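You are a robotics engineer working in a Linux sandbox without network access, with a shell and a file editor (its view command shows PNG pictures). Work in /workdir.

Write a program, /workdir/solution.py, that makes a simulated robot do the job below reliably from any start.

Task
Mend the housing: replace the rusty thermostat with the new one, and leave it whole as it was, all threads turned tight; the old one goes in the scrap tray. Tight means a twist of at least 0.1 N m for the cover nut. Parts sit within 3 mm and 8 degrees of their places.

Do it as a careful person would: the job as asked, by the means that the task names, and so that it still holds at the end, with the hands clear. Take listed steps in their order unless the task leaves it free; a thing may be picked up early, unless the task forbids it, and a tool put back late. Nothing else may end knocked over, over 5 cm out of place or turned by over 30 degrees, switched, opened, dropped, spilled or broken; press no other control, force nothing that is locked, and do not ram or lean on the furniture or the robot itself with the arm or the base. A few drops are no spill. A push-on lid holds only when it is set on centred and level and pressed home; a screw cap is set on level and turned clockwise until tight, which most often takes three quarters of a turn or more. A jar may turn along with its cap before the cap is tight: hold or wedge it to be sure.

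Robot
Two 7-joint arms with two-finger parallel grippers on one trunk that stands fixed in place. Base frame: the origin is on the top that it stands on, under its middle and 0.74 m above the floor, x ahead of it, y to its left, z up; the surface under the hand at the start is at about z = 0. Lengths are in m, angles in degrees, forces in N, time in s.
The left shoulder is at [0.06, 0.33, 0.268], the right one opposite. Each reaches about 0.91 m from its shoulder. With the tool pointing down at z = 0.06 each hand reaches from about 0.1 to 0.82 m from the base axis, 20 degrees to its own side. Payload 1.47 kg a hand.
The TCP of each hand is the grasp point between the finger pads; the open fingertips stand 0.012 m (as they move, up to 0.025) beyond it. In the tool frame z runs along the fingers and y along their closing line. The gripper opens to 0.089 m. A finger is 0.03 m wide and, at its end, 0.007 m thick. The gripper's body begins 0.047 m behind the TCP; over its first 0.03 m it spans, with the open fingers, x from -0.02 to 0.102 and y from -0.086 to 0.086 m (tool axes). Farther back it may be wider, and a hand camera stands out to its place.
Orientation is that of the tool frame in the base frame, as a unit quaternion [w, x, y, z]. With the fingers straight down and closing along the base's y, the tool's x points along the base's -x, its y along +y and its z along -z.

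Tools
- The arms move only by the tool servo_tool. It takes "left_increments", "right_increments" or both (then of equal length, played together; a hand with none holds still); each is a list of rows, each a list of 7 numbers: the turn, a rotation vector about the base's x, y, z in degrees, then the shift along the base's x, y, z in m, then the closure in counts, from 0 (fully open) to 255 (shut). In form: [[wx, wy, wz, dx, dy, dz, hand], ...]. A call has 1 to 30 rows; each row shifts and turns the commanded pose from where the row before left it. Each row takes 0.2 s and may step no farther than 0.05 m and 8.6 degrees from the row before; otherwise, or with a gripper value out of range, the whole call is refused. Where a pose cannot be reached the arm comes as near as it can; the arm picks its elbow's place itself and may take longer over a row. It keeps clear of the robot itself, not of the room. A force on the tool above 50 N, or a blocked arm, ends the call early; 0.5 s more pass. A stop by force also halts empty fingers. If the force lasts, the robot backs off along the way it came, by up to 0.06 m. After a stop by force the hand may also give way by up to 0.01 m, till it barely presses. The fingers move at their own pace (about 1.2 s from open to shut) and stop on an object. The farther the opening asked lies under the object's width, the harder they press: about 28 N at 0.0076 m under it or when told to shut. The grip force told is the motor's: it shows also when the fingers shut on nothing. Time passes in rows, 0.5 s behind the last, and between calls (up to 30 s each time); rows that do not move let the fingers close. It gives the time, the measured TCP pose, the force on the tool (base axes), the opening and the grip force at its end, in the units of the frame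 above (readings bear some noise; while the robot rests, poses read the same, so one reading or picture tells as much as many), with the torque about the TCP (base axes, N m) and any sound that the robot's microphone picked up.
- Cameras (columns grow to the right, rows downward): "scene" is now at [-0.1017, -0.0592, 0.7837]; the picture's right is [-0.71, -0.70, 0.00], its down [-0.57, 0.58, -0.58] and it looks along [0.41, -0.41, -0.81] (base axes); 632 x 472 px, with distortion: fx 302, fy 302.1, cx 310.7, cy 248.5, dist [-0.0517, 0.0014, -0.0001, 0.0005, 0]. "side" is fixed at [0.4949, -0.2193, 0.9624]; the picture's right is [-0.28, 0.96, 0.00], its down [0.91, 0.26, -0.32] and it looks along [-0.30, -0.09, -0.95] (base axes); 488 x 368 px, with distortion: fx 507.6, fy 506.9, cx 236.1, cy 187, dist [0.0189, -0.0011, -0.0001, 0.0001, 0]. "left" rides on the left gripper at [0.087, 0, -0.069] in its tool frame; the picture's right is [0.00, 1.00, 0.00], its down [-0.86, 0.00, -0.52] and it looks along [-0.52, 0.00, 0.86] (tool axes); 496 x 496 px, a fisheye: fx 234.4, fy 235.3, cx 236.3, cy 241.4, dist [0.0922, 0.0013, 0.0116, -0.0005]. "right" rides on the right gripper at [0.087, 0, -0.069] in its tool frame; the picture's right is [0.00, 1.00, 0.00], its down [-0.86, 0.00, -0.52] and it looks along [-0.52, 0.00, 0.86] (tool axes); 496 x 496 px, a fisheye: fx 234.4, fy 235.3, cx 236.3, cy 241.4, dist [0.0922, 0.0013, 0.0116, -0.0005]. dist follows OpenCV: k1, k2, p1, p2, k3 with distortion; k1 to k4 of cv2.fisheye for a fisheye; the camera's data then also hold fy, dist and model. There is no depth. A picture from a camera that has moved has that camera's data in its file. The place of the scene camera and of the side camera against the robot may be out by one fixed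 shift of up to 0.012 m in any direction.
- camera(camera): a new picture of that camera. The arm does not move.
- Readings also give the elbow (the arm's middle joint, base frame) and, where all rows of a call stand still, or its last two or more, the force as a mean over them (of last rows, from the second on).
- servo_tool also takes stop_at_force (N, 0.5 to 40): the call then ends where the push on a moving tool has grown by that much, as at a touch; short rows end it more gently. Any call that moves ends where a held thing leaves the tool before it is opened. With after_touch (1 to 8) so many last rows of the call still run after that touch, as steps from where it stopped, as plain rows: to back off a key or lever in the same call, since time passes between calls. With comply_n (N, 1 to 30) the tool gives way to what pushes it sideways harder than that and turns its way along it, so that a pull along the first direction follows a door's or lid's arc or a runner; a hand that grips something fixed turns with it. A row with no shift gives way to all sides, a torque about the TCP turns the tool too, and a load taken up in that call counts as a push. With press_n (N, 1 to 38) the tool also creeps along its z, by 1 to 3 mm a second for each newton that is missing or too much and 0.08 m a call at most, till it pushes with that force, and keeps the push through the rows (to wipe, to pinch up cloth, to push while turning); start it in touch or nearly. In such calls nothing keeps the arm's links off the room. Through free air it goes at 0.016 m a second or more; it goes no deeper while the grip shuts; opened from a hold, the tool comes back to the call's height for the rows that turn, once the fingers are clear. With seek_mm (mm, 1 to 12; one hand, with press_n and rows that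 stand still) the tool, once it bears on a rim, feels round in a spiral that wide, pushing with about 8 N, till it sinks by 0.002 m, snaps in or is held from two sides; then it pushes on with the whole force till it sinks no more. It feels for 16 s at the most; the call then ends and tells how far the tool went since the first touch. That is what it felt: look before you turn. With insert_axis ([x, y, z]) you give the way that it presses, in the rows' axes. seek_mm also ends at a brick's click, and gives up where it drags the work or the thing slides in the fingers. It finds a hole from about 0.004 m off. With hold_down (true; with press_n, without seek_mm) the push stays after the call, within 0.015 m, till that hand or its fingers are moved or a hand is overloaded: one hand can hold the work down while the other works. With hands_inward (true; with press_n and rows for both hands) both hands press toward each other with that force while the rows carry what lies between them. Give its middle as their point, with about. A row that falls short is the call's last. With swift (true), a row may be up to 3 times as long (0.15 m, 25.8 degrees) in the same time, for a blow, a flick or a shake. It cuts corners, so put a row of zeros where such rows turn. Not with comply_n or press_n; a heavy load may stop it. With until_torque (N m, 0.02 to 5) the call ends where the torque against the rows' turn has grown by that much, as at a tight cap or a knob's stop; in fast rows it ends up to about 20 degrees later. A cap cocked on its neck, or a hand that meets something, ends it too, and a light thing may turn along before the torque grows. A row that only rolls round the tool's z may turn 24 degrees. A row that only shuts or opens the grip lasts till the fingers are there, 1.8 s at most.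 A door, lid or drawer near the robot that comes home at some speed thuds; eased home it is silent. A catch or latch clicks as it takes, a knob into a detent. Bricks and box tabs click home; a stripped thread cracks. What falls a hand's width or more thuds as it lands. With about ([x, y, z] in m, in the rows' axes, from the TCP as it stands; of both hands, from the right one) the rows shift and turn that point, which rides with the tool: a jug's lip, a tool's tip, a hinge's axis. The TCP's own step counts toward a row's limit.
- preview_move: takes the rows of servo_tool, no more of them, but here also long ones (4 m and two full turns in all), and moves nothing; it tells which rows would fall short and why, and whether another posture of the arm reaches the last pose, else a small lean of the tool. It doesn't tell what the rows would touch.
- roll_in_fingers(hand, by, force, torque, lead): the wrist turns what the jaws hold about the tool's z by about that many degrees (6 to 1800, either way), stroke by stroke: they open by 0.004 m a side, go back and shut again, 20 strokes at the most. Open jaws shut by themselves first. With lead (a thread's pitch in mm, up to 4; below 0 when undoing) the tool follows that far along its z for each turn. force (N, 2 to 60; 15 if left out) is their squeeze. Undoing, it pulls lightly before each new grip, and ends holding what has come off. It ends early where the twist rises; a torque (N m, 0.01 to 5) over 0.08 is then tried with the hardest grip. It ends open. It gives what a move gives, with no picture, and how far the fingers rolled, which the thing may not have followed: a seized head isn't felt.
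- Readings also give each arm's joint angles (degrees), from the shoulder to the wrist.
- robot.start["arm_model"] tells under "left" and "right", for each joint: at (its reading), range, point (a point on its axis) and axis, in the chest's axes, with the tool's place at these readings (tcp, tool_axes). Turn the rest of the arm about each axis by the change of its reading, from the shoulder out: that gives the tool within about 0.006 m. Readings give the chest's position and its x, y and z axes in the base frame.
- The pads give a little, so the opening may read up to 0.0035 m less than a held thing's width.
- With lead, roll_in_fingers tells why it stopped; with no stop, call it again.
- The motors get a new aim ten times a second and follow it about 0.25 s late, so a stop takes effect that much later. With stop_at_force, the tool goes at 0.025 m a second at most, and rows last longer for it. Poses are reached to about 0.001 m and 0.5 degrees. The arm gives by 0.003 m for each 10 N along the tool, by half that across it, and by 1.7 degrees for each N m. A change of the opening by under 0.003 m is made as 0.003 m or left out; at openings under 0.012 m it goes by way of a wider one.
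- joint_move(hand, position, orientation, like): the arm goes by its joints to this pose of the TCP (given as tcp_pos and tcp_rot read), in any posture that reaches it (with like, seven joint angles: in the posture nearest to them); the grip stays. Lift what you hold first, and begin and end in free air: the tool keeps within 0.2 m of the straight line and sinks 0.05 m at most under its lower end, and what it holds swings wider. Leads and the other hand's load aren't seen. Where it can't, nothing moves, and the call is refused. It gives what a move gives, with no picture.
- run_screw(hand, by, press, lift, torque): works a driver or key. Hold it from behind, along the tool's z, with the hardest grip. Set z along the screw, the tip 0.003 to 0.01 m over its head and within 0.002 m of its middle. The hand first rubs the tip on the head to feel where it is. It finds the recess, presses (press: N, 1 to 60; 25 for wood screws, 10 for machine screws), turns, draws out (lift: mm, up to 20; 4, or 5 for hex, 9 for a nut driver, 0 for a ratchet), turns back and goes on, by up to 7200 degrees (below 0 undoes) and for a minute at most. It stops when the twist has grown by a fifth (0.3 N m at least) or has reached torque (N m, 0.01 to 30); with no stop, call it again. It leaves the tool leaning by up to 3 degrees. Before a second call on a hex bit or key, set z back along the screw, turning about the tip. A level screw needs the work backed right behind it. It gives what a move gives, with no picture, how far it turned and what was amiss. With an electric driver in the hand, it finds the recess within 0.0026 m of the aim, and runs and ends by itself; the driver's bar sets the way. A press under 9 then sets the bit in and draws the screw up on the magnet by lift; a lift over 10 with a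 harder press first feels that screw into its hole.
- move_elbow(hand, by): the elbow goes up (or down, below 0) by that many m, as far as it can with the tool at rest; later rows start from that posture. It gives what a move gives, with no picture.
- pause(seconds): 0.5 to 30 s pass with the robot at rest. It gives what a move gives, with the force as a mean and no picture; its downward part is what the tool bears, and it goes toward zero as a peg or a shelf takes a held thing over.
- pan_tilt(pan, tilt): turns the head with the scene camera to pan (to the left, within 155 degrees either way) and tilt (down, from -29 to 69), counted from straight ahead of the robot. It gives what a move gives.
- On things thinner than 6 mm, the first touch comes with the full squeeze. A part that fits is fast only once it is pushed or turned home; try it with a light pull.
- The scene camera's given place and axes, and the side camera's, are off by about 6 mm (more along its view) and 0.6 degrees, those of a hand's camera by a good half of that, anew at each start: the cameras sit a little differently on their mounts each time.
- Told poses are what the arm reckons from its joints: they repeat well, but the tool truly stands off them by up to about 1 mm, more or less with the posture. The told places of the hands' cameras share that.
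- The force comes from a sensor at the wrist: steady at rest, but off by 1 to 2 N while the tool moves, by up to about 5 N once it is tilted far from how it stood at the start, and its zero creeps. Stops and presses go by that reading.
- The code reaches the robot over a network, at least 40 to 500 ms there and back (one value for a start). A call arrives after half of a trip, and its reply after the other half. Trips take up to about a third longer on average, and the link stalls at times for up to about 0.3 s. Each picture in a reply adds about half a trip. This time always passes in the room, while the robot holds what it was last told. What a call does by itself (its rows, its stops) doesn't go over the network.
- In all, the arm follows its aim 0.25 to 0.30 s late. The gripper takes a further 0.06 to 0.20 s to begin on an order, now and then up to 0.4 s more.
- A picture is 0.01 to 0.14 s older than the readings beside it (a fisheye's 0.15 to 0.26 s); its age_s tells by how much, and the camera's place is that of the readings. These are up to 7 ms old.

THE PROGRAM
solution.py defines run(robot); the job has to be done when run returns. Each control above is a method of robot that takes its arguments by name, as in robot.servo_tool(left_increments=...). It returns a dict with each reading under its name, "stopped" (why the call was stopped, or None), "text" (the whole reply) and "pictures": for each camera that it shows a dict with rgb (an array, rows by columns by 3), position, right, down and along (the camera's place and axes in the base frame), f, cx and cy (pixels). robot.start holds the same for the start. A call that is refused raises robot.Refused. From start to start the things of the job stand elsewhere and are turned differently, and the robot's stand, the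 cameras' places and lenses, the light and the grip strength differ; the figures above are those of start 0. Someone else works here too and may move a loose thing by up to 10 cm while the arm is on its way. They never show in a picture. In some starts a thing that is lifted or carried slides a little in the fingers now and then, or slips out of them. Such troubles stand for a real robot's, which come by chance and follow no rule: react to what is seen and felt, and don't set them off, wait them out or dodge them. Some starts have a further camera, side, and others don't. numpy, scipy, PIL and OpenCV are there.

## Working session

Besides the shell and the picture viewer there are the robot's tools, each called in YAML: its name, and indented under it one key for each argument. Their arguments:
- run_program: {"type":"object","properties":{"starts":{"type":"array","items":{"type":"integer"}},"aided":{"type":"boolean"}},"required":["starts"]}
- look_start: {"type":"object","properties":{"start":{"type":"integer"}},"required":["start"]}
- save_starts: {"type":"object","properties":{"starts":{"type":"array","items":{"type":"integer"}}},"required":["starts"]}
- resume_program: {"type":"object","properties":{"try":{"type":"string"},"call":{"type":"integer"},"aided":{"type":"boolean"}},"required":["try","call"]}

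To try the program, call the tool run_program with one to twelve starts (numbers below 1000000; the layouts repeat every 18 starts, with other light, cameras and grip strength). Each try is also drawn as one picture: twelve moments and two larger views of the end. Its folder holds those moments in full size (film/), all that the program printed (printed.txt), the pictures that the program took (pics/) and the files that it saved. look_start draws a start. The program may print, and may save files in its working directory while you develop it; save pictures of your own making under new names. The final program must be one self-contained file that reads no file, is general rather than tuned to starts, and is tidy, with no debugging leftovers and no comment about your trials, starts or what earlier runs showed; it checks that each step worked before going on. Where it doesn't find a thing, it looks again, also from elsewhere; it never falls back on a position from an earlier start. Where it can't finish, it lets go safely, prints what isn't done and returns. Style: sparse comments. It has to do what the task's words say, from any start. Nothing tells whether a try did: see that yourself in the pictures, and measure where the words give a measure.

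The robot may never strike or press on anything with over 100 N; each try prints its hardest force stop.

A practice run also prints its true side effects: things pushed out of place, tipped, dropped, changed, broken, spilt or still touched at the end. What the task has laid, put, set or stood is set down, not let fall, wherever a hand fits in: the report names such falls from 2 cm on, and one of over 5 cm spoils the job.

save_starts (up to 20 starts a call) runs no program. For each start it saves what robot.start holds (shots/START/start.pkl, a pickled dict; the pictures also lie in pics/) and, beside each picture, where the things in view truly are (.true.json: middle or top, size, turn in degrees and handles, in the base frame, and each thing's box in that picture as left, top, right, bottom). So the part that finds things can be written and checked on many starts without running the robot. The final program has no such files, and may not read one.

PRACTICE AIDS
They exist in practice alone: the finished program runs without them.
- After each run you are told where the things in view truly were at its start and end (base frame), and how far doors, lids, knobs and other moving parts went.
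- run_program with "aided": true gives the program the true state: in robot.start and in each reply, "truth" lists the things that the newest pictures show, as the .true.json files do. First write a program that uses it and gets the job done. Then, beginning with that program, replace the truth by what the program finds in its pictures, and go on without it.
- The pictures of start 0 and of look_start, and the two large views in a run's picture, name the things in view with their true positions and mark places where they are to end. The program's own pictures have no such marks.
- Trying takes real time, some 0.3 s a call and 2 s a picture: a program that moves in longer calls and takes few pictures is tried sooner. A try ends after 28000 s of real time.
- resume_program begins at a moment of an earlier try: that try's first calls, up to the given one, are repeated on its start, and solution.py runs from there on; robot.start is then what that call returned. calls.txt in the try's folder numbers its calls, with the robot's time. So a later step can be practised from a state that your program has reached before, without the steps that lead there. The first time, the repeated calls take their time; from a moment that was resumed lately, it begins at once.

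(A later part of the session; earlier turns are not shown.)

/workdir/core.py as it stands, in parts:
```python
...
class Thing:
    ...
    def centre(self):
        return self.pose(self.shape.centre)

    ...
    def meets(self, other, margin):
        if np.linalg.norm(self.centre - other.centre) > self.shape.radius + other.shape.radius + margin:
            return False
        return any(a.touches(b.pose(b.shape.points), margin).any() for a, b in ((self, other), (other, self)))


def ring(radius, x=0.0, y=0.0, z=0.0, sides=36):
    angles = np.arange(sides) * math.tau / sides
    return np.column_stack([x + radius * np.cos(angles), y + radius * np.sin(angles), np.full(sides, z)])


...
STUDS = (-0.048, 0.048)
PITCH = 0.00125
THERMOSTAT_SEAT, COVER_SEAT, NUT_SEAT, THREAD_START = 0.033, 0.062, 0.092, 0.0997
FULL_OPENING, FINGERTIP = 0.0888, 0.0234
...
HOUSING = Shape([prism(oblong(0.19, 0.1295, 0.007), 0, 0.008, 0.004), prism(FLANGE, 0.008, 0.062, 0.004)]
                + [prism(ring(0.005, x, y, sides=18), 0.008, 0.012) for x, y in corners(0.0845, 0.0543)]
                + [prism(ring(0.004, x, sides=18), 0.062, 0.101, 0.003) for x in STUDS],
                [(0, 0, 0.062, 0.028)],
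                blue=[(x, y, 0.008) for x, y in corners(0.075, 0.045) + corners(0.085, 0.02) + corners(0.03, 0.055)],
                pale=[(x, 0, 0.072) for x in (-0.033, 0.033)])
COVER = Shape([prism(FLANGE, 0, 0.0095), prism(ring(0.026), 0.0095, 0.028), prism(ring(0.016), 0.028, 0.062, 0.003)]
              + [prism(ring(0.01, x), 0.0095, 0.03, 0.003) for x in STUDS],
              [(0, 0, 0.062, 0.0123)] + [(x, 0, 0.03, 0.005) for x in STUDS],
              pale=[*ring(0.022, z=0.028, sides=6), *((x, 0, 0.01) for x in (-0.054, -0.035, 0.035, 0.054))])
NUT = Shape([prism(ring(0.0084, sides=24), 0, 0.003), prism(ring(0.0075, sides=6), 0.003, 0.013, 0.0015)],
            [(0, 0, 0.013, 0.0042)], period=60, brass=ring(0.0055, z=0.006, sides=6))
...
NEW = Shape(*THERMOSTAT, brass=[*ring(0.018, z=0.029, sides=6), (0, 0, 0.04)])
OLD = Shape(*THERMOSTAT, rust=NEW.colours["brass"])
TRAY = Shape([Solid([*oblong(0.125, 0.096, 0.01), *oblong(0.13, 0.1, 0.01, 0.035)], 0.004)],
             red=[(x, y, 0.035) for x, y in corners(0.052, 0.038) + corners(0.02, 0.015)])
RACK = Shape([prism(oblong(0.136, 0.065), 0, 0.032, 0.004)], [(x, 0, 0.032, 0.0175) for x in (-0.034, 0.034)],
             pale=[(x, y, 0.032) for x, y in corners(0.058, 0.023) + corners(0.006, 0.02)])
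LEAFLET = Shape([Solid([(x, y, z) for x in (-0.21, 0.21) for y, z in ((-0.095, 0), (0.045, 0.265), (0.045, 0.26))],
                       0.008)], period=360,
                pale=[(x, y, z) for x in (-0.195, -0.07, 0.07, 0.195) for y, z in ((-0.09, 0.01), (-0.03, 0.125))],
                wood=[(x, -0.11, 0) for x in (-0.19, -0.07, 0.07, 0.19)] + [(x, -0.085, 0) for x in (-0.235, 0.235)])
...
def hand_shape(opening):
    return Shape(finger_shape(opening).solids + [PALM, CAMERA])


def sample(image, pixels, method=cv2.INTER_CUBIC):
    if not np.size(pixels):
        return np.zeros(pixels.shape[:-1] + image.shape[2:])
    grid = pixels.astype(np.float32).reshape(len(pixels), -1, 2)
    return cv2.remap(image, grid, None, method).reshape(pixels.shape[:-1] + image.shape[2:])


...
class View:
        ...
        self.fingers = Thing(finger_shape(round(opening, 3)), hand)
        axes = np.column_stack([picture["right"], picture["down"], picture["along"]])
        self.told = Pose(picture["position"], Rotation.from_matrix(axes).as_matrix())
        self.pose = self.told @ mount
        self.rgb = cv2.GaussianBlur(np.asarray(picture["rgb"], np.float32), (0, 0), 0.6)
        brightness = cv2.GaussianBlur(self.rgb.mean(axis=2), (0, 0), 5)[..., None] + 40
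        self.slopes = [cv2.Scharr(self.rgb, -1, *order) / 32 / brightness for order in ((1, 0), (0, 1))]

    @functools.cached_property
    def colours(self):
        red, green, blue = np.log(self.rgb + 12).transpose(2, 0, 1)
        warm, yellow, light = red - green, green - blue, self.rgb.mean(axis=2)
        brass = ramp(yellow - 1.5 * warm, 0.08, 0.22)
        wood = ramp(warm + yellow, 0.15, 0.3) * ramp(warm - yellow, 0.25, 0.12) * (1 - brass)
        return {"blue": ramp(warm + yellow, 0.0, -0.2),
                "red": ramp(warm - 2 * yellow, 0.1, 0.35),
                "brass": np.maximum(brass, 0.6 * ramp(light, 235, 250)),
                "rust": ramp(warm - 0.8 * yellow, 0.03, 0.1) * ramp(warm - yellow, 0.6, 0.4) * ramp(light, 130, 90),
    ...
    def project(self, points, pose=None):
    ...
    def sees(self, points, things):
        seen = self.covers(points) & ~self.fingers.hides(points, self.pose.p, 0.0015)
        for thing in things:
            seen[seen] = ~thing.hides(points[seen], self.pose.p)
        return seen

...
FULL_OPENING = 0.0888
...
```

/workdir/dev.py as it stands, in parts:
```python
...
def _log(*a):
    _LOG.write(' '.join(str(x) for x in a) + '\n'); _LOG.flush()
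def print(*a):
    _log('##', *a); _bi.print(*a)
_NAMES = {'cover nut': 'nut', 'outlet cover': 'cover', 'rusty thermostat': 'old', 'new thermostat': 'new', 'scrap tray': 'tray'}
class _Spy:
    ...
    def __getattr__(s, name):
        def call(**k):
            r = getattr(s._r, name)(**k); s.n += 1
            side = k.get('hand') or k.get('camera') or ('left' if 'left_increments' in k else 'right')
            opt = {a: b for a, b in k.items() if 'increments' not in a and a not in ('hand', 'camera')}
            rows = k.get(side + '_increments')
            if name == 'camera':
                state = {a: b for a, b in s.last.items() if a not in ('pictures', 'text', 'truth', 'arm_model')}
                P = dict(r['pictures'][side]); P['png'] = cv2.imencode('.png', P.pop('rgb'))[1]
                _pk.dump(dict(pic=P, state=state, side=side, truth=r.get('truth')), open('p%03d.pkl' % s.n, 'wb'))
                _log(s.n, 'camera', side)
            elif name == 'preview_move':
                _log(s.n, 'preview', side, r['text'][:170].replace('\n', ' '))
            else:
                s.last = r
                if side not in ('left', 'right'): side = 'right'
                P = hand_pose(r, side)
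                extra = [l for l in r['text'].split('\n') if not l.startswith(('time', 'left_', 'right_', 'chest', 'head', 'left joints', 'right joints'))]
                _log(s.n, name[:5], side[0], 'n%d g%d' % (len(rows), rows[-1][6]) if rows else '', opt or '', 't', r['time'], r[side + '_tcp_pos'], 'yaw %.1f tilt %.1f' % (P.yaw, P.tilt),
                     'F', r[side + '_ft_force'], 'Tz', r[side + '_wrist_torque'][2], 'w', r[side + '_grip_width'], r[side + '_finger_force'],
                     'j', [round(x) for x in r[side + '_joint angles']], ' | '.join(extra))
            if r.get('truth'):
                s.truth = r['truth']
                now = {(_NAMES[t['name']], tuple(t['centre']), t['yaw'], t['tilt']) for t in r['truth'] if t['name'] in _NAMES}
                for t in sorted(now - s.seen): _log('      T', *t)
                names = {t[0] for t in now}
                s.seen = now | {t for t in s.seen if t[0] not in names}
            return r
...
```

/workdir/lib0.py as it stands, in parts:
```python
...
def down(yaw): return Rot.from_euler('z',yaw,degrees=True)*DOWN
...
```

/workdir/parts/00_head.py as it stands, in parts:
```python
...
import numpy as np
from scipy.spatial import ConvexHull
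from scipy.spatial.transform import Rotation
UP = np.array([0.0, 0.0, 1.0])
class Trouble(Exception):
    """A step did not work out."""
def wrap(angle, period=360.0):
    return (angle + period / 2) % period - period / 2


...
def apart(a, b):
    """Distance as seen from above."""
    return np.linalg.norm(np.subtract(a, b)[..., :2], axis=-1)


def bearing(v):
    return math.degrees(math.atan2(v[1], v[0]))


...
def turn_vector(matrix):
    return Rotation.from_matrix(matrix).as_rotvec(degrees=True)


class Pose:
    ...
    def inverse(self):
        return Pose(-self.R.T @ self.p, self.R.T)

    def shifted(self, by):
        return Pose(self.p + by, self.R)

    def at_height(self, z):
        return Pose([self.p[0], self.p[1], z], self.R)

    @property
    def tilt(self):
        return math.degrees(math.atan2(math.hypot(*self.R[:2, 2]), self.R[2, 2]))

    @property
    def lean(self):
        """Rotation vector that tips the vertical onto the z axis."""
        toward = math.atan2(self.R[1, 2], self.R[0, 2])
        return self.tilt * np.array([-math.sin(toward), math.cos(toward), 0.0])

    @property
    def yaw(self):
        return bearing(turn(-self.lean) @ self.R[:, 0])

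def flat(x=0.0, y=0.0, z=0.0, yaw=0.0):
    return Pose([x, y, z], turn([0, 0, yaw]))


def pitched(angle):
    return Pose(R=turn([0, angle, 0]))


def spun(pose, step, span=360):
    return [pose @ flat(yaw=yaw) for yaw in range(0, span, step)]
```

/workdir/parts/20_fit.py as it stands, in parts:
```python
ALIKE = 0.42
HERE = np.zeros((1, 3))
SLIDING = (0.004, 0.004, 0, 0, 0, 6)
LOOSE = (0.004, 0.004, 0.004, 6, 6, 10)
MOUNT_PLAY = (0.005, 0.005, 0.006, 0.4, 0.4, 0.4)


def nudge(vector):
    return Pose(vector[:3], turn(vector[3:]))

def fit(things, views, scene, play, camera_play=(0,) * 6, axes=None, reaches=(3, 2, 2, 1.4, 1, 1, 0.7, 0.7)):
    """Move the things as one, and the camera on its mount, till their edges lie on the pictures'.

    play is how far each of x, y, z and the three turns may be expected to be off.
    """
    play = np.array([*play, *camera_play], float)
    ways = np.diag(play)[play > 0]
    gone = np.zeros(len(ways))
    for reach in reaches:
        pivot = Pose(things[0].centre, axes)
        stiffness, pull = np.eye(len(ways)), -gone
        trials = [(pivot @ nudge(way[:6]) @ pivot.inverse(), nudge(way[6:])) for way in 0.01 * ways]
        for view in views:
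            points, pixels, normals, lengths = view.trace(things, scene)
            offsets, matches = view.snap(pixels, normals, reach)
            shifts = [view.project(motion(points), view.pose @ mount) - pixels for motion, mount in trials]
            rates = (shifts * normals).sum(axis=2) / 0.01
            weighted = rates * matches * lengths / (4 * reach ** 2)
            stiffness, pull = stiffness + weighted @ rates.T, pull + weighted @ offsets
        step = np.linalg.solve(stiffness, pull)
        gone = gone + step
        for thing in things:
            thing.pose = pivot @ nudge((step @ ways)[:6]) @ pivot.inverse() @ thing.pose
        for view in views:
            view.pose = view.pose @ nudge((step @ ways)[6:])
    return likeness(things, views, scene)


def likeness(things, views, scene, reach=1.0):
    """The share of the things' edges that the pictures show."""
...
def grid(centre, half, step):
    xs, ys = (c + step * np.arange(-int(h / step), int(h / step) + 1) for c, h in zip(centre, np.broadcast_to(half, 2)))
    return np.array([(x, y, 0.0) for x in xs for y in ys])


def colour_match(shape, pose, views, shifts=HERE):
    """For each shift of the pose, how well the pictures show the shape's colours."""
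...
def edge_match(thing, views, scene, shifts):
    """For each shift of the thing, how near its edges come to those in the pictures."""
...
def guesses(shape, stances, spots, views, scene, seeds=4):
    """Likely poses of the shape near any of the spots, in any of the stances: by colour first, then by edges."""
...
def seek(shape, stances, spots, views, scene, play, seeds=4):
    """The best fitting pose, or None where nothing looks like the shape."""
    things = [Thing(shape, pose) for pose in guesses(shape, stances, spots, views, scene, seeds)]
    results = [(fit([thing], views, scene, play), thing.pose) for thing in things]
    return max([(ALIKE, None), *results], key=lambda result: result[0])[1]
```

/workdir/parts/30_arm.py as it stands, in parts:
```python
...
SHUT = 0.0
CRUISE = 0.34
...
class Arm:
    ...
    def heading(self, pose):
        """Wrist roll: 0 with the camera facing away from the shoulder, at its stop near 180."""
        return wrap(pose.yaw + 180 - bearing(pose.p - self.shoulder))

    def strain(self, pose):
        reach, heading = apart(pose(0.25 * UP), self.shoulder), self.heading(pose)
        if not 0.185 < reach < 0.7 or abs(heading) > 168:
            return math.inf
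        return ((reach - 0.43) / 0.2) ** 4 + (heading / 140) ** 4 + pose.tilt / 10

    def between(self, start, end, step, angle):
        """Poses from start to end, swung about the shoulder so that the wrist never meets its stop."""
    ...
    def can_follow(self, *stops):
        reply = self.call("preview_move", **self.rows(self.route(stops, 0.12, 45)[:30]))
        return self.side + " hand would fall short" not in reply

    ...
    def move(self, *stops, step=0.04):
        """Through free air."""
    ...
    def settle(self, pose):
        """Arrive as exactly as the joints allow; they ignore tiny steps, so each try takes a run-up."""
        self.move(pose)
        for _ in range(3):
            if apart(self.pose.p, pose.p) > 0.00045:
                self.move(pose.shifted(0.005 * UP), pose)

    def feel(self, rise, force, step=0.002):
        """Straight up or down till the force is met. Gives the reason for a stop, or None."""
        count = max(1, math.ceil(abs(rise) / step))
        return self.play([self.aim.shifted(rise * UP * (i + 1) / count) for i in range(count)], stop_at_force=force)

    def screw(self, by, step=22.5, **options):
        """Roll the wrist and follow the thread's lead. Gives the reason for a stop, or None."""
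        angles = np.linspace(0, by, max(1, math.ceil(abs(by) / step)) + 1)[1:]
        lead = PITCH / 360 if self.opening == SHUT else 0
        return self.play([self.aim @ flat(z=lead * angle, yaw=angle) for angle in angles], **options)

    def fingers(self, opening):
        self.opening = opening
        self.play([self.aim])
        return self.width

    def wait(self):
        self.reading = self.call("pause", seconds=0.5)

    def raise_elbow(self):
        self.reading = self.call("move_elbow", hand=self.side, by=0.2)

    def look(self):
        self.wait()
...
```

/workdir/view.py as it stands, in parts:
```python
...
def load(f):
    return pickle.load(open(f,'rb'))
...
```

```bash
cd /workdir && python3 - <<'EOF'
p='/workdir/parts/30_arm.py'
s=open(p).read()
s=s.replace('''hand=self.side, by=0.2)
''','''hand=self.side, by=0.2)
        self.aim = self.pose
''')
open(p,'w').write(s)
p='/workdir/parts/00_head.py'
s=open(p).read()
s=s.replace("import ConvexHull","import ConvexHull, KDTree")
open(p,'w').write(s)
EOF
cat > parts/40_parts.py <<'EOF'
def grips(tips, yaws=(0,), leans=(0,)):
    """Hand poses in a part's frame that bring the fingertips down to the given height."""
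    return [flat(z=tips + 0.015 * abs(math.sin(math.radians(lean))), yaw=yaw) @ pitched(lean) @ flat(z=FINGERTIP)
            for lean in leans for yaw in yaws]


class Part(Thing):
    """A loose part. It is steady while its height and tilt are known."""

    def __init__(self, name, shape, pose, steady=True):
        super().__init__(shape, pose)
        self.name, self.steady = name, steady
        if shape is NUT:
            self.width, self.grips = 0.013, grips(0.0045)
        elif shape is COVER:
            self.width, self.grips = 0.032, grips(0.035, yaws=range(0, 180, 30))
        else:
            self.width, self.grips = 0.012, grips(0.034, leans=(0, -12, 12, -24, 24))

    @property
    def opening(self):
        return self.width + 0.011
EOF
cat > parts/50_bench.py <<'EOF'
TABLE = grid((0.26, 0), (0.3, 0.75), 0.005)
HOVER = 0.05 * UP


class Bench:
    """What is known of the table, and how to move and look over it."""

    def __init__(self, robot):
        self.arms = [Arm(robot, side) for side in ("left", "right")]
        self.arm = self.arms[-1]
        self.things, self.parts, self.housing = [], [], None
        self.load = self.hold = None
        self.bare = np.zeros(len(TABLE), bool)

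    def around(self, *things):
        return [thing for thing in self.things + self.parts if thing not in things]

    def assembly(self):
        return [self.housing] + [part for part in self.parts if part is not self.load and part.steady
                                 and apart(part.pose.p, self.housing.pose.p) < 0.055]

    def is_clear(self, pose, opening, margin, part=None):
        movers = [Thing(hand_shape(round(opening, 3)), pose)]
        if self.load and not part:
            movers.append(Thing(self.load.shape, pose @ self.hold))
        return movers[0].foot > 0 and not any(mover.meets(thing, margin) for mover in movers
                                              for thing in self.around(part, self.load))

    def way_to(self, goal):
        """Up, across and down, as low as is safe. None where the arm can't get there."""
        arm = self.arm
        lowest = max(arm.aim.p[2], goal.p[2])
        for z in [lowest] + [z for z in (0.15, 0.18, 0.21, 0.26, CRUISE) if z > lowest]:
            ends = arm.aim.at_height(z), goal.at_height(z)
            if all(self.is_clear(pose, arm.width, 0.01) for pose in arm.between(*ends, 0.015, 10)):
                if arm.can_follow(*ends, goal):
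                    return [*ends, goal]
                ends = arm.aim.at_height(CRUISE), goal.at_height(CRUISE)
                return [*ends, goal] if z < CRUISE and arm.can_follow(*ends, goal) else None
        return None

    def can_work_at(self, pose, part):
        return bool(self.arm.strain(pose) < math.inf and self.is_clear(pose, part.opening, 0.002, part)
                    and self.way_to(pose))

    def go(self, goal):
        stops = self.way_to(goal)
        if not stops:
            raise Trouble(f"the {self.arm.side} hand finds no way")
        self.arm.move(*stops)

    def use(self, arm):
        if arm is not self.arm:
            self.go(self.arm.rest)
            self.arm = arm
        if self.housing and not arm.calibrated:
            self.calibrate()

    def look(self):
        view = self.arm.look()
        if self.load:
            self.load.pose = view.hand @ self.hold
        return view

    def look_from(self, poses):
        """Views from those of the poses that the hand can take."""
        for pose in poses:
            stops = self.arm.strain(pose) < math.inf and self.is_clear(pose, self.arm.width, 0.01) and self.way_to(pose)
            if stops:
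                self.arm.move(*stops)
                yield self.look()

    def ring_round(self, point, z, headings):
        return [flat(*point[:2], z, bearing(point - self.arm.shoulder) + 180 + heading) for heading in headings]

    def calibrate(self):
        """Find how the camera sits on its hand from views all round the housing."""
        self.arm.fingers(FULL_OPENING)
        views = list(self.look_from(self.ring_round(self.housing.pose.p, 0.16, (-110, 0, 110))))
        if len(views) > 1:
            if fit(self.assembly(), views, [], SLIDING, MOUNT_PLAY, reaches=WIDE) < ALIKE:
                raise Trouble("the housing does not look as it should")
            self.arm.mount = views[0].mount
        self.arm.calibrated = True

    def refit_housing(self, views):
        things = self.assembly()
        fit(things, views, self.around(*things), (0.0005, 0.0005, 0, 0, 0, 0.3), reaches=(2, 1.4, 1, 0.7, 0.7))

    def locate(self, part, views):
        """Refine the part's pose; it has to show in the last view."""
        period, scene = part.shape.period, self.around(part)
        stances = spun(part.pose @ flat(yaw=-period / 2), 15, period)
        pose = seek(part.shape, stances, HERE, views, scene, SLIDING if part.steady else LOOSE)
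        if not pose or likeness([Thing(part.shape, pose)], views[-1:], scene) < 0.8 * ALIKE:
            raise Trouble(f"the {part.name} is not where it was")
        part.pose = pose
        level = min((0.0, 0.004, 0.008, 0.032), key=lambda z: abs(z - pose.p[2]))
        if not part.steady and pose.tilt < 5 and abs(level - pose.p[2]) < 0.002:
            part.pose, part.steady = flat(*part.centre[:2], level, pose.yaw), True
            fit([part], views, scene, SLIDING)

    def inspect(self, part, grip):
        """Look at the part from two sides, ending above it in the attitude for the grip."""
        above = (part.pose @ grip).shifted(HOVER)
        aside = [flat(*part.centre[:2], above.p[2] + 0.02, above.yaw + swing) for swing in (-70, 70)]
        aside.sort(key=lambda pose: abs(self.arm.heading(pose) - self.arm.heading(self.arm.aim)))
        aside += [pose.shifted(0.08 * UP) for pose in aside]
        views = [] if part.steady else list(itertools.islice(self.look_from(aside), 1))
        self.go(above)
        views.append(self.look())
        self.locate(part, views)
        return views

    def search(self, part):
        """Look for a part that has fallen or been moved, from more and more places."""
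        spots = grid(part.centre, 0.25, 0.004)
        for arm in sorted(self.arms, key=lambda arm: arm is not self.arm):
            self.use(arm)
            arm.fingers(FULL_OPENING)
            for z in (0.17, 0.28):
                views = list(self.look_from(self.ring_round(part.centre, z, (-110, 0, 110))))
                for stances, where in ((spun(part.pose, 15, part.shape.period), HERE),
                                       (spun(Pose(), 15, part.shape.period), spots)):
                    pose = views and seek(part.shape, stances, where, views, self.around(part), LOOSE)
                    if pose:
                        part.pose, part.steady = pose, False
                        return
        raise Trouble(f"the {part.name} is nowhere to be seen")

    def free_spots(self, part, near):
        """Places on the bare table with room for the part, nearest first."""
        taken = np.vstack([TABLE[~self.bare]] + [thing.pose(thing.shape.points) for thing in self.around(part)])
        spots = grid((0.26, 0), (0.24, 0.66), 0.03)
        room = KDTree(taken[:, :2]).query(spots[:, :2])[0]
        spots = sorted(spots[room > max(0.04, part.shape.radius + 0.015)], key=lambda spot: apart(spot, near))
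        return [pose for spot in spots[:30] for pose in spun(Pose(spot), 30)]
EOF
cat > parts/60_handler.py <<'EOF'
FEELING_ROUND = [np.zeros(3), *ring(0.001, sides=6), *ring(0.002, sides=8)]


class Handler(Bench):
    """Picking parts up and setting them down."""

    def ranked(self, arm, part, grip, poses):
        """(effort, pose) for those poses of the part that the arm may manage with this grip, easiest first."""
        efforts = [(arm.strain(pose @ grip) + 10 * apart(pose.p, part.pose.p), pose) for pose in poses]
        return sorted((pair for pair in efforts if pair[0] < math.inf), key=lambda pair: pair[0])

    def plan(self, part, places, arms):
        """Take up the arm that best gets the part to one of the places. Gives the grip and the place, or None."""
        starts = [part.pose] if self.load else spun(part.pose, part.shape.period)
        options = []
        for arm, grip in [(self.arm, self.hold.inverse())] if self.load else itertools.product(arms, part.grips):
            ends = [self.ranked(arm, part, grip, poses) for poses in (starts, places)]
            if all(ends):
                options.append((ends[0][0][0] + ends[1][0][0] + 2 * (arm is not self.arm), arm, grip, ends))
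        options.sort(key=lambda option: option[0])
        for _, arm, grip, ends in sorted(options, key=lambda option: option[1] is not options[0][1]):
            self.use(arm)
            start, place = (next((pose for _, pose in end if self.can_work_at(pose @ grip, part)), None) for end in ends)
            if start and place:
                part.pose = start
                return grip, place
        return None

    def clamp(self, part):
        if abs(self.arm.fingers(SHUT) - part.width) > 0.0025:
            raise Trouble(f"the fingers did not get hold of the {part.name}")

    def take(self, part, grip):
        """From above the part, go down and close the fingers on it."""
        arm, goal = self.arm, part.pose @ grip
        arm.settle(goal.shifted(0.03 * UP))
        if arm.feel(goal.p[2] - arm.pose.p[2], 5, 0.003):
            raise Trouble(f"the fingers met something at the {part.name}")
        self.clamp(part)
        self.load, self.hold = part, grip.inverse().shifted(arm.pose.inverse()(goal.p) * [1, 0, 1])

    def lift(self):
        if self.arm.feel(0.05, 12, 0.003):
            raise Trouble(f"the {self.load.name} did not come up")
        self.load.pose = self.arm.pose @ self.hold

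    def check_hold(self, view):
        """Follow the part if it has slid in the fingers."""
        part = self.load
        if self.arm.width < 0.5 * part.width:
            raise Trouble(f"the {part.name} has slipped out")
        slides = np.outer(np.arange(-14, 4), 0.001 * UP)
        seen = Thing(part.shape, part.pose.shifted(slides[edge_match(part, [view], [], slides).argmax()]))
        alike = fit([seen], [view], [], (0.0002, 0, 0.003, 0, 2, 1), axes=view.hand.R, reaches=(2, 1.4, 1, 0.7, 0.7))
        note("hold", part.name, alike, likeness([part], [view], []), view.hand.R.T @ (seen.centre - part.centre) * 1e3, turn_vector(part.pose.R.T @ seen.pose.R))
        if np.linalg.norm(seen.centre - part.centre) > 0.001 and alike > likeness([part], [view], []) + 0.08:
            self.hold = view.hand.inverse() @ seen.pose

    def lower(self, place, offsets, is_home=None):
        """Bring the load down till it bears, feeling round the place if it comes to rest too high."""
        arm, height = self.arm, 0.045
        for offset in offsets:
            goal = place.shifted(offset) @ self.hold.inverse()
            arm.settle(goal.shifted(height * UP))
            stopped = height > 0.01 and arm.feel(0.006 - height, 5) or arm.feel(-0.016, 4, 0.001)
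            height = arm.pose.p[2] - goal.p[2]
            note("lower", self.load.name, offset * 1e3, height * 1e3, (arm.pose.p - goal.p) * 1e3)
            if not stopped or arm.width < 0.5 * self.load.width:
                break
            if is_home() if is_home else height < 0.0017 or len(offsets) == 1 and height < 0.006:
                return
            height = max(height, 0) + 0.005
            arm.move(arm.aim.at_height(goal.p[2] + height))
        raise Trouble(f"the {self.load.name} did not go into its place")

    def let_go(self):
        part, arm = self.load, self.arm
        part.pose, self.load = arm.pose @ self.hold, None
        arm.fingers(part.opening)
        if arm.feel(0.05, 8, 0.005):
            raise Trouble(f"the fingers caught on the {part.name}")

    def fetch(self, part, places, arms=None):
        """Pick the part up and hold it over one of the places. Gives that place and a view of it."""
        planned = self.plan(part, places, arms or self.arms)
        if not planned:
            raise Trouble(f"no hand can take the {part.name} there")
        grip, place = planned
        if not self.load:
            self.arm.raise_elbow()
            self.arm.fingers(part.opening)
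            self.inspect(part, grip)
            self.take(part, grip)
            self.lift()
        self.go((place @ grip).shifted(HOVER))
        view = self.look()
        self.check_hold(view)
        return place, view

    def set_down(self, place, offsets=HERE):
        part = self.load
        self.lower(place, offsets)
        self.let_go()
        part.pose, part.steady = place, True
        view = self.look()
        self.locate(part, [view])
        return view

    def park(self, part):
        place, view = self.fetch(part, self.free_spots(part, part.pose.p))
        cells = np.flatnonzero(apart(TABLE, place.p) < part.shape.radius + 0.01)
        cells = cells[view.sees(TABLE[cells], self.around())]
        covered = cells[sample(view.colours["wood"], view.project(TABLE[cells])) < 0.3]
        note("park", len(covered), len(cells))
        if len(covered) > 3 + 0.15 * len(cells):
            self.bare[covered] = False
            raise Trouble("something lies where the table was bare")
        self.set_down(place)
EOF
cat > parts/70_job.py <<'EOF'
LOOKOUTS = [[(0.28, 0.34, -90), (0.28, 0.06, 0)], [(0.4, 0.15, -170), (0.28, 0.3, 90)], [(0.2, 0.1, -90), (0.4, 0.5, -90)]]
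TIGHT = 0.18


def closed_housing(pose):
    return [Thing(HOUSING, pose), Part("cover", COVER, pose @ flat(z=COVER_SEAT))] + [
        Part("nut", NUT, pose @ flat(x, 0, NUT_SEAT, 30)) for x in STUDS]


class Job(Handler):
    def __init__(self, robot):
        super().__init__(robot)
        self.tray = self.cover = self.old = self.new = self.nuts = None

    def find_housing(self, views):
        """The housing's pose or None. Corrects each camera's mount roughly on the way."""
        def trial(pose, arm):
            things, copies = closed_housing(pose), [copy.copy(view) for view in views[arm]]
            whole = fit(things, copies, [], SLIDING, MOUNT_PLAY, reaches=WIDE)
            return min(whole, likeness(things[1:], copies, things[:1])), things[0].pose, copies[0].mount

        stances, spots = spun(Pose(), 10, 180), grid((0.3, 0), (0.25, 0.65), 0.01)
        trials = [trial(pose, arm) for arm in views for pose in guesses(HOUSING, stances, spots, views[arm], [])]
        pose = max([(ALIKE, None), *trials], key=lambda result: result[0])[1]
        for arm in views if pose else ():
            alike, _, mount = trial(pose, arm)
            if alike > ALIKE:
                arm.mount = mount
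            for view in views[arm]:
                view.pose = view.told @ arm.mount
        return pose

    def make_out(self, pose, views):
        """Find the other things round the housing. Tells whether all are there."""
        def find(shape, step, spots, play=SLIDING):
            found = seek(shape, spun(Pose(), step, shape.period), spots, views, self.around(), play)
            return found and Thing(shape, found)

        housing, self.cover, *self.nuts = closed_housing(pose)
        self.old = Part("rusty thermostat", OLD, pose @ flat(z=THERMOSTAT_SEAT, yaw=90))
        self.things, self.parts = [housing], [self.cover, self.old, *self.nuts]
        for view in views:
            self.bare |= view.sees(TABLE, []) & (sample(view.colours["wood"], view.project(TABLE)) > 0.5)
        table = grid((0.27, 0), (0.3, 0.7), 0.009)
        leaflet = find(LEAFLET, 5, grid(pose.p, 0.4, 0.015), (0.02, 0.02, 0, 0, 0, 5))
        self.tray, rack = find(TRAY, 10, table), find(RACK, 10, grid(pose.p, 0.25, 0.008))
        self.things += filter(None, (leaflet, self.tray, rack))
        new = find(NEW, 20, table, LOOSE)
        self.new = new and Part("new thermostat", NEW, new.pose, steady=False)
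        note("found", [t and (t.pose.p.round(4), round(t.pose.yaw, 1), round(likeness([t], views, self.around(t)), 2)) for t in (housing, leaflet, self.tray, rack, new)])
        return leaflet and self.tray and self.new

    def survey(self):
        views = {}
        for lookouts in LOOKOUTS:
            for arm in self.arms:
                self.use(arm)
                for view in self.look_from(flat(x, y * arm.outward, CRUISE, yaw * arm.outward) for x, y, yaw in lookouts):
                    views.setdefault(arm, []).append(view)
            pose = self.find_housing(views)
            if pose and self.make_out(pose, sum(views.values(), [])):
                break
        for name, thing in (("housing", self.cover), ("scrap tray", self.tray), ("new thermostat", self.new)):
            if not thing:
                raise Trouble(f"the {name} is nowhere to be seen")
        self.housing = self.things[0]
        self.parts.append(self.new)

    def stud_under(self, nut):
        """Where along the housing the stud is that the nut sits on, or None."""
        on = self.housing.pose.inverse() @ nut.pose
        return next((x for x in STUDS if np.linalg.norm(on.p - [x, 0, 0.096]) < 0.007 and on.tilt < 15), None)

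    def room_to_turn(self, nut, pose):
        """Take up an arm that can work a nut there. Gives the nut's pose at a stroke's clockwise end, and its span."""
        def effort(arm):
            return abs(apart(pose.p, arm.shoulder) - 0.43) + 0.1 * (arm is not self.arm)

        for arm, span in itertools.product(sorted(self.arms, key=effort), (180, 120)):
            self.use(arm)
            for low in sorted(spun(pose, 60), key=lambda low: abs(arm.heading(low @ flat(yaw=span / 2)))):
                hands = [low @ flat(yaw=yaw) @ nut.grips[0] for yaw in range(-15, span + 1, 15)]
                if (arm.heading(hands[0]) + span < 150 and self.can_work_at(hands[0], nut)
                        and all(self.is_clear(hand, nut.opening, 0.001, nut) for hand in hands)
                        and arm.can_follow(*self.way_to(hands[0]), hands[-1])):
                    return low, span
        raise Trouble("no hand has room to turn the nut")

    def grip_on_stud(self, nut, yaw):
        arm, x = self.arm, self.stud_under(nut)
        nut.pose = flat(*nut.pose.p, yaw)
        arm.raise_elbow()
        arm.fingers(nut.opening)
        self.refit_housing(self.inspect(nut, nut.grips[0]))
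        note("nut on stud", (self.housing.pose.inverse() @ nut.pose).p * 1e3, nut.pose.yaw - yaw)
        nut.pose = flat(*self.housing.pose([x, 0, nut.pose.p[2]]), nut.pose.yaw)
        self.take(nut, nut.grips[0])

    def is_threaded(self):
        """Try the held nut with a light pull."""
        before = self.arm.aim
        stopped = self.arm.feel(0.005, 5, 0.0005)
        if stopped and self.arm.width < 0.5 * self.load.width:
            raise Trouble("the nut has slipped out")
        if stopped:
            self.arm.move(before)
        return bool(stopped)

    def regrip(self, nut, by):
        self.load = None
        self.arm.fingers(nut.opening)
        if self.arm.screw(by):
            raise Trouble("the hand met something while turning back")
        self.clamp(nut)
        self.load = nut

    def take_off_nut(self, nut):
        if self.stud_under(nut) is not None:
            low, span = self.room_to_turn(nut, flat(*nut.pose.p, nut.pose.yaw))
            self.grip_on_stud(nut, low.yaw)
            while True:
                if self.arm.screw(span) or nut.pose.p[2] > THREAD_START + 0.003:
                    raise Trouble("the nut does not come off")
                nut.pose = nut.pose @ flat(z=PITCH * span / 360)
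                if nut.pose.p[2] > THREAD_START - 0.0004 and not self.is_threaded():
                    break
                self.regrip(nut, -span)
            self.lift()
        if self.load or apart(nut.pose.p, self.housing.pose.p) < 0.07:
            self.park(nut)

    def start_nut(self, nut, x):
        """Set the nut on the stud and turn it till the thread has caught."""
        def catches():
            self.arm.screw(-span)
            if self.is_threaded():
                return True
            self.arm.screw(span)
            return False

        low, span = self.room_to_turn(nut, self.housing.pose @ flat(x, 0, THREAD_START, 30))
        place, view = self.fetch(nut, [low @ flat(yaw=span)], [self.arm])
        self.refit_housing([view])
        place = flat(*self.housing.pose([x, 0, THREAD_START]), place.yaw)
        self.lower(place, FEELING_ROUND[:7], catches)
        self.let_go()
        nut.pose, nut.steady = place @ flat(z=-PITCH * span / 360), True

    def tighten(self, nut):
        low, span = self.room_to_turn(nut, flat(*nut.pose.p, nut.pose.yaw))
        arm = self.arm
        arm.wait()
        slack = arm.twist
        self.grip_on_stud(nut, low.yaw + span)
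        while not arm.screw(-span, 22.5 if nut.pose.p[2] > NUT_SEAT + PITCH else 8, until_torque=0.08):
            nut.pose = nut.pose @ flat(z=-PITCH * span / 360)
            if nut.pose.p[2] < NUT_SEAT - PITCH:
                raise Trouble("the nut does not come tight")
            self.regrip(nut, span)
        twists = []
        while len(twists) < 8 and max(twists, default=0) < TIGHT:
            if twists:
                arm.screw(-2)
            arm.wait()
            twists.append(arm.twist - slack)
        note("tight", twists, nut.pose.p[2])
        self.let_go()
        nut.pose = flat(*nut.pose.p[:2], NUT_SEAT, nut.pose.yaw)
        if max(twists) < 0.13:
            raise Trouble("the nut does not come tight")
        self.check_seated(nut, flat(self.stud_under(nut), 0, NUT_SEAT), self.look())

    def put_on_nut(self, nut):
        if self.stud_under(nut) is None:
            self.start_nut(nut, STUDS[self.nuts.index(nut)])
        self.tighten(nut)

    def check_seated(self, part, seat, view):
        self.refit_housing([view])
        self.locate(part, [view])
        off = (self.housing.pose @ seat).inverse() @ part.pose
        note("seated", part.name, off.p * 1e3, off.yaw)
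        if np.linalg.norm(off.p) > 0.002 or part.shape is not NUT and abs(wrap(off.yaw, 180)) > 5:
            raise Trouble(f"the {part.name} does not sit right")

    def seat(self, part, seat):
        place, view = self.fetch(part, spun(self.housing.pose @ seat, 180))
        self.refit_housing([view])
        self.check_seated(part, seat, self.set_down(Pose(self.housing.pose(seat.p), place.R), FEELING_ROUND))

    def take_off_cover(self, cover):
        if apart(cover.pose.p, self.housing.pose.p) < 0.1:
            self.park(cover)

    def note_seat(self, old):
        """The new thermostat is to sit as the old one does."""
        self.arm.fingers(FULL_OPENING)
        views = list(self.look_from(self.ring_round(old.centre, 0.14, (-50, 50))))
        self.refit_housing(views)
        self.locate(old, views)
        self.thermostat_seat = flat(z=THERMOSTAT_SEAT, yaw=old.pose.yaw - self.housing.pose.yaw)

    def is_scrapped(self, old):
        x, y, _ = self.tray.pose.inverse()(old.centre)
        return abs(x) < 0.05 and abs(y) < 0.035 and old.foot < 0.012

    def find_tray(self, views):
        stances, scene = spun(Pose(R=self.tray.pose.R), 10, 180), self.around(self.tray)
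        more = self.look_from(self.ring_round(self.tray.pose.p, 0.28, (0, -90, 90)))
        for view in itertools.chain(views, more):
            pose = seek(TRAY, stances, grid(self.tray.pose.p, 0.15, 0.01), [view], scene, SLIDING)
            if pose:
                moved, self.tray.pose = apart(pose.p, self.tray.pose.p), pose
                return moved
        raise Trouble("the scrap tray is nowhere to be seen")

    def scrap(self, old):
        if self.is_scrapped(old):
            return
        place, view = self.fetch(old, spun(self.tray.pose @ flat(z=0.004), 30))
        if self.find_tray([view]) > 0.01:
            place, view = self.fetch(old, spun(self.tray.pose @ flat(z=0.004), 30))
        self.find_tray([self.set_down(place)])
        if not self.is_scrapped(old):
            raise Trouble("the rusty thermostat missed the tray")

    def back_off(self):
        """Get the hand clear after a mishap; it keeps only what comes along freely."""
        arm = self.arm
        arm.wait()
        if self.load and (arm.width < 0.5 * self.load.width or arm.feel(0.05, 8)):
            self.load = None
        if not self.load:
            arm.fingers(min(FULL_OPENING, max(arm.opening, arm.width + 0.01 * (arm.opening == SHUT))))
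            arm.feel(0.05, 10, 0.005)

    def persist(self, step, part):
        """Do a step; after a mishap, find the part again and start the step anew from there."""
        for attempt in itertools.count():
            try:
                if attempt:
                    self.back_off()
                    if self.load:
                        part.pose = self.arm.pose @ self.hold
                        self.park(part)
                    else:
                        self.search(part)
                return step(part)
            except Trouble as trouble:
                note("TROUBLE", trouble)
                if attempt == 2:
                    raise

    def steps(self):
        yield from (("take a nut off", self.take_off_nut, nut) for nut in self.nuts)
        yield "take the cover off", self.take_off_cover, self.cover
        yield "see how the rusty thermostat sits", self.note_seat, self.old
        yield "scrap the rusty thermostat", self.scrap, self.old
        yield "seat the new thermostat", lambda new: self.seat(new, self.thermostat_seat), self.new
        yield "put the cover on", lambda cover: self.seat(cover, flat(z=COVER_SEAT)), self.cover
        yield from (("put a nut on and tighten it", self.put_on_nut, nut) for nut in self.nuts)


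def run(robot):
    job = Job(robot)
    try:
        job.survey()
        for name, step, part in job.steps():
            note("STEP", name)
            job.persist(step, part)
        job.go(job.arm.rest)
        print("done")
    except Trouble as trouble:
        print("Stopped:", trouble)
EOF
python3 - <<'EOF'
p='/workdir/parts/20_fit.py'
s=open(p).read()
s=s.replace("MOUNT_PLAY = (0.005, 0.005, 0.006, 0.4, 0.4, 0.4)\n","MOUNT_PLAY = (0.005, 0.005, 0.006, 0.4, 0.4, 0.4)\nNARROW = (3, 2, 2, 1.4, 1, 1, 0.7, 0.7)\nWIDE = (8, 6, 5, 4, 3) + NARROW\n").replace("reaches=(3, 2, 2, 1.4, 1, 1, 0.7, 0.7)","reaches=NARROW")
s=s.replace("zip(centre, np.broadcast_to(half, 2))","zip(centre[:2], np.broadcast_to(half, 2))")
open(p,'w').write(s)
p='/workdir/parts/10_view.py'
s=open(p).read()
s=s.replace('''    @functools.cached_property
    def colours''','''    @property
    def mount(self):
        return self.told.inverse() @ self.pose

    @functools.cached_property
    def colours''')
open(p,'w').write(s)
p='/workdir/dev.py'
s=open(p).read()
s=s.replace("_NAMES =","""np.set_printoptions(precision=2, suppress=True, linewidth=200)
def note(*a):
    _log('>>', *[round(float(x), 3) if isinstance(x, (float, np.floating)) else x for x in a])
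_JOB = []
_init = Bench.__init__
def _new_init(s, robot):
    _init(s, robot); _JOB.append(s)
Bench.__init__ = _new_init
_locate = Bench.locate
def _new_locate(s, part, views):
    before = part.centre
    try:
        _locate(s, part, views)
    finally:
        note('locate', part.name, part.centre * 1e3, 'yaw', part.pose.yaw, 'tilt', part.pose.tilt, 'moved', (part.centre - before) * 1e3, 'alike', likeness([part], views, s.around(part)), 'col', colour_match(part.shape, part.pose, views))
Bench.locate = _new_locate
_SHAPES = {id(v): k for k, v in list(globals().items()) if isinstance(v, Shape)}
def _world(side):
    if not _JOB: return None
    j = _JOB[0]; a = [a for a in j.arms if a.side == side][0]
    return dict(mount=(a.mount.p, a.mount.R), things=[(_SHAPES[id(t.shape)], P.p, P.R, t is j.load) for t in j.around() for P in [a.pose @ j.hold if t is j.load else t.pose]])
_NAMES =""",1)
s=s.replace("truth=r.get('truth')), open","truth=r.get('truth'), world=_world(side)), open")
open(p,'w').write(s)
EOF
python3 build.py dev && python3 -c "import solution" && wc -l core.py
```

```text
1146 core.py
```

run_program:
  starts: [1,14]
  aided: true

```text
start 1: the program crashed; ended at 48 s after 24 calls; force stops 0; side effects: none; picture: runs/015_start1/film.png
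truly, at the start (base frame, m): new thermostat middle [0.329, 0.091, 0.025], turned 167.0 degrees; outlet cover middle [0.26, -0.02, 0.093], turned -90.0 degrees; cover nut middle [0.26, 0.028, 0.099], turned -90.0 degrees; cover nut middle [0.26, -0.068, 0.099], turned -90.0 degrees; rusty thermostat middle [0.26, -0.02, 0.057], turned -90.0 degrees; stat scrap top [0.209, -0.229, 0.004], turned -92.0 degrees; thermostat housing leaflet middle [0.497, 0.053, 0.133], turned -84.0 degrees; scrap tray middle [0.209, -0.229, 0.018], turned -92.0 degrees
truly, at the end (base frame, m): new thermostat middle [0.329, 0.091, 0.025], turned 167.0 degrees; outlet cover middle [0.26, -0.02, 0.093], turned -90.0 degrees; cover nut middle [0.26, 0.028, 0.099], turned -90.0 degrees; cover nut middle [0.26, -0.068, 0.099], turned -90.0 degrees; rusty thermostat middle [0.26, -0.02, 0.057], turned -90.0 degrees; stat scrap top [0.209, -0.229, 0.004], turned -92.0 degrees; blue banded camshaft middle [0.319, 0.52, 0.033], turned -90.0 degrees; thermostat housing leaflet middle [0.497, 0.053, 0.133], turned -84.0 degrees; red banded camshaft middle [0.383, 0.52, 0.033], turned -90.0 degrees; bearing bridge middle [0.257, 0.563, 0.009], turned 0.0 degrees; scrap tray middle [0.209, -0.229, 0.018], turned -92.0 degrees; bearing bridge middle [0.207, 0.563, 0.009], turned 0.0 degrees; flange nut middle [0.257, 0.447, 0.007], turned -90.0 degrees; flange nut middle [0.207, 0.447, 0.007], turned -90.0 degrees; flange nut middle [0.257, 0.401, 0.007], turned -90.0 degrees; flange nut middle [0.207, 0.401, 0.007], turned -90.0 degrees
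Traceback (most recent call last):
  File "solution.py", line 1213, in run
    _run(spy)
    ~~~~^^^^^
  File "solution.py", line 1139, in run
    job.survey()
    ~~~~~~~~~~^^
  File "solution.py", line 933, in survey
    if pose and self.make_out(pose, sum(views.values(), [])):
                ~~~~~~~~~~~~~^^^^^^^^^^^^^^^^^^^^^^^^^^^^^^^
  File "solution.py", line 915, in make_out
    self.bare |= view.sees(TABLE, []) & (sample(view.colours["wood"], view.project(TABLE)) > 0.5)
                                         ~~~~~~^^^^^^^^^^^^^^^^^^^^^^^^^^^^^^^^^^^^^^^^^^^
  File "solution.py", line 249, in sample
    return cv2.remap(image, grid, None, method).reshape(pixels.shape[:-1] + image.shape[2:])
           ~~~~~~~~~^^^^^^^^^^^^^^^^^^^^^^^^^^^
cv2.error: OpenCV(4.12.0) /io/opencv/modules/imgproc/src/imgwarp.cpp:1713: error: (-215:Assertion failed) dst.cols < SHRT_MAX && dst.rows < SHRT_MAX && src.cols < SHRT_MAX && src.rows < SHRT_MAX in function 'remap'

start 14: the program crashed; ended at 45 s after 24 calls; force stops 0; side effects: none; picture: runs/015_start14/film.png
truly, at the start (base frame, m): new thermostat middle [0.076, -0.174, 0.024], turned -43.0 degrees; outlet cover middle [0.21, -0.17, 0.093], turned -90.0 degrees; cover nut middle [0.21, -0.122, 0.099], turned -90.0 degrees; cover nut middle [0.21, -0.218, 0.099], turned -90.0 degrees; rusty thermostat middle [0.21, -0.17, 0.057], turned -90.0 degrees; stat scrap top [0.207, -0.366, 0.004], turned -121.0 degrees; thermostat housing leaflet middle [0.521, -0.216, 0.133], turned -87.0 degrees; scrap tray middle [0.207, -0.366, 0.018], turned -121.0 degrees
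truly, at the end (base frame, m): new thermostat middle [0.076, -0.174, 0.024], turned -43.0 degrees; outlet cover middle [0.21, -0.17, 0.093], turned -90.0 degrees; cover nut middle [0.21, -0.122, 0.099], turned -90.0 degrees; cover nut middle [0.21, -0.218, 0.099], turned -90.0 degrees; rusty thermostat middle [0.21, -0.17, 0.057], turned -90.0 degrees; stat scrap top [0.207, -0.366, 0.004], turned -121.0 degrees; thermostat housing leaflet middle [0.521, -0.216, 0.133], turned -87.0 degrees; blue banded camshaft middle [0.269, 0.37, 0.033], turned -90.0 degrees; red banded camshaft middle [0.333, 0.37, 0.033], turned -90.0 degrees; bearing bridge middle [0.207, 0.413, 0.009], turned 0.0 degrees; bearing bridge middle [0.157, 0.413, 0.009], turned 0.0 degrees
Traceback (most recent call last):
  File "solution.py", line 1213, in run
    _run(spy)
    ~~~~^^^^^
  File "solution.py", line 1139, in run
    job.survey()
    ~~~~~~~~~~^^
  File "solution.py", line 933, in survey
    if pose and self.make_out(pose, sum(views.values(), [])):
                ~~~~~~~~~~~~~^^^^^^^^^^^^^^^^^^^^^^^^^^^^^^^
  File "solution.py", line 915, in make_out
    self.bare |= view.sees(TABLE, []) & (sample(view.colours["wood"], view.project(TABLE)) > 0.5)
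                                         ~~~~~~^^^^^^^^^^^^^^^^^^^^^^^^^^^^^^^^^^^^^^^^^^^
  File "solution.py", line 249, in sample
    return cv2.remap(image, grid, None, method).reshape(pixels.shape[:-1] + image.shape[2:])
           ~~~~~~~~~^^^^^^^^^^^^^^^^^^^^^^^^^^^
cv2.error: OpenCV(4.12.0) /io/opencv/modules/imgproc/src/imgwarp.cpp:1713: error: (-215:Assertion failed) dst.cols < SHRT_MAX && dst.rows < SHRT_MAX && src.cols < SHRT_MAX && src.rows < SHRT_MAX in function 'remap'
```

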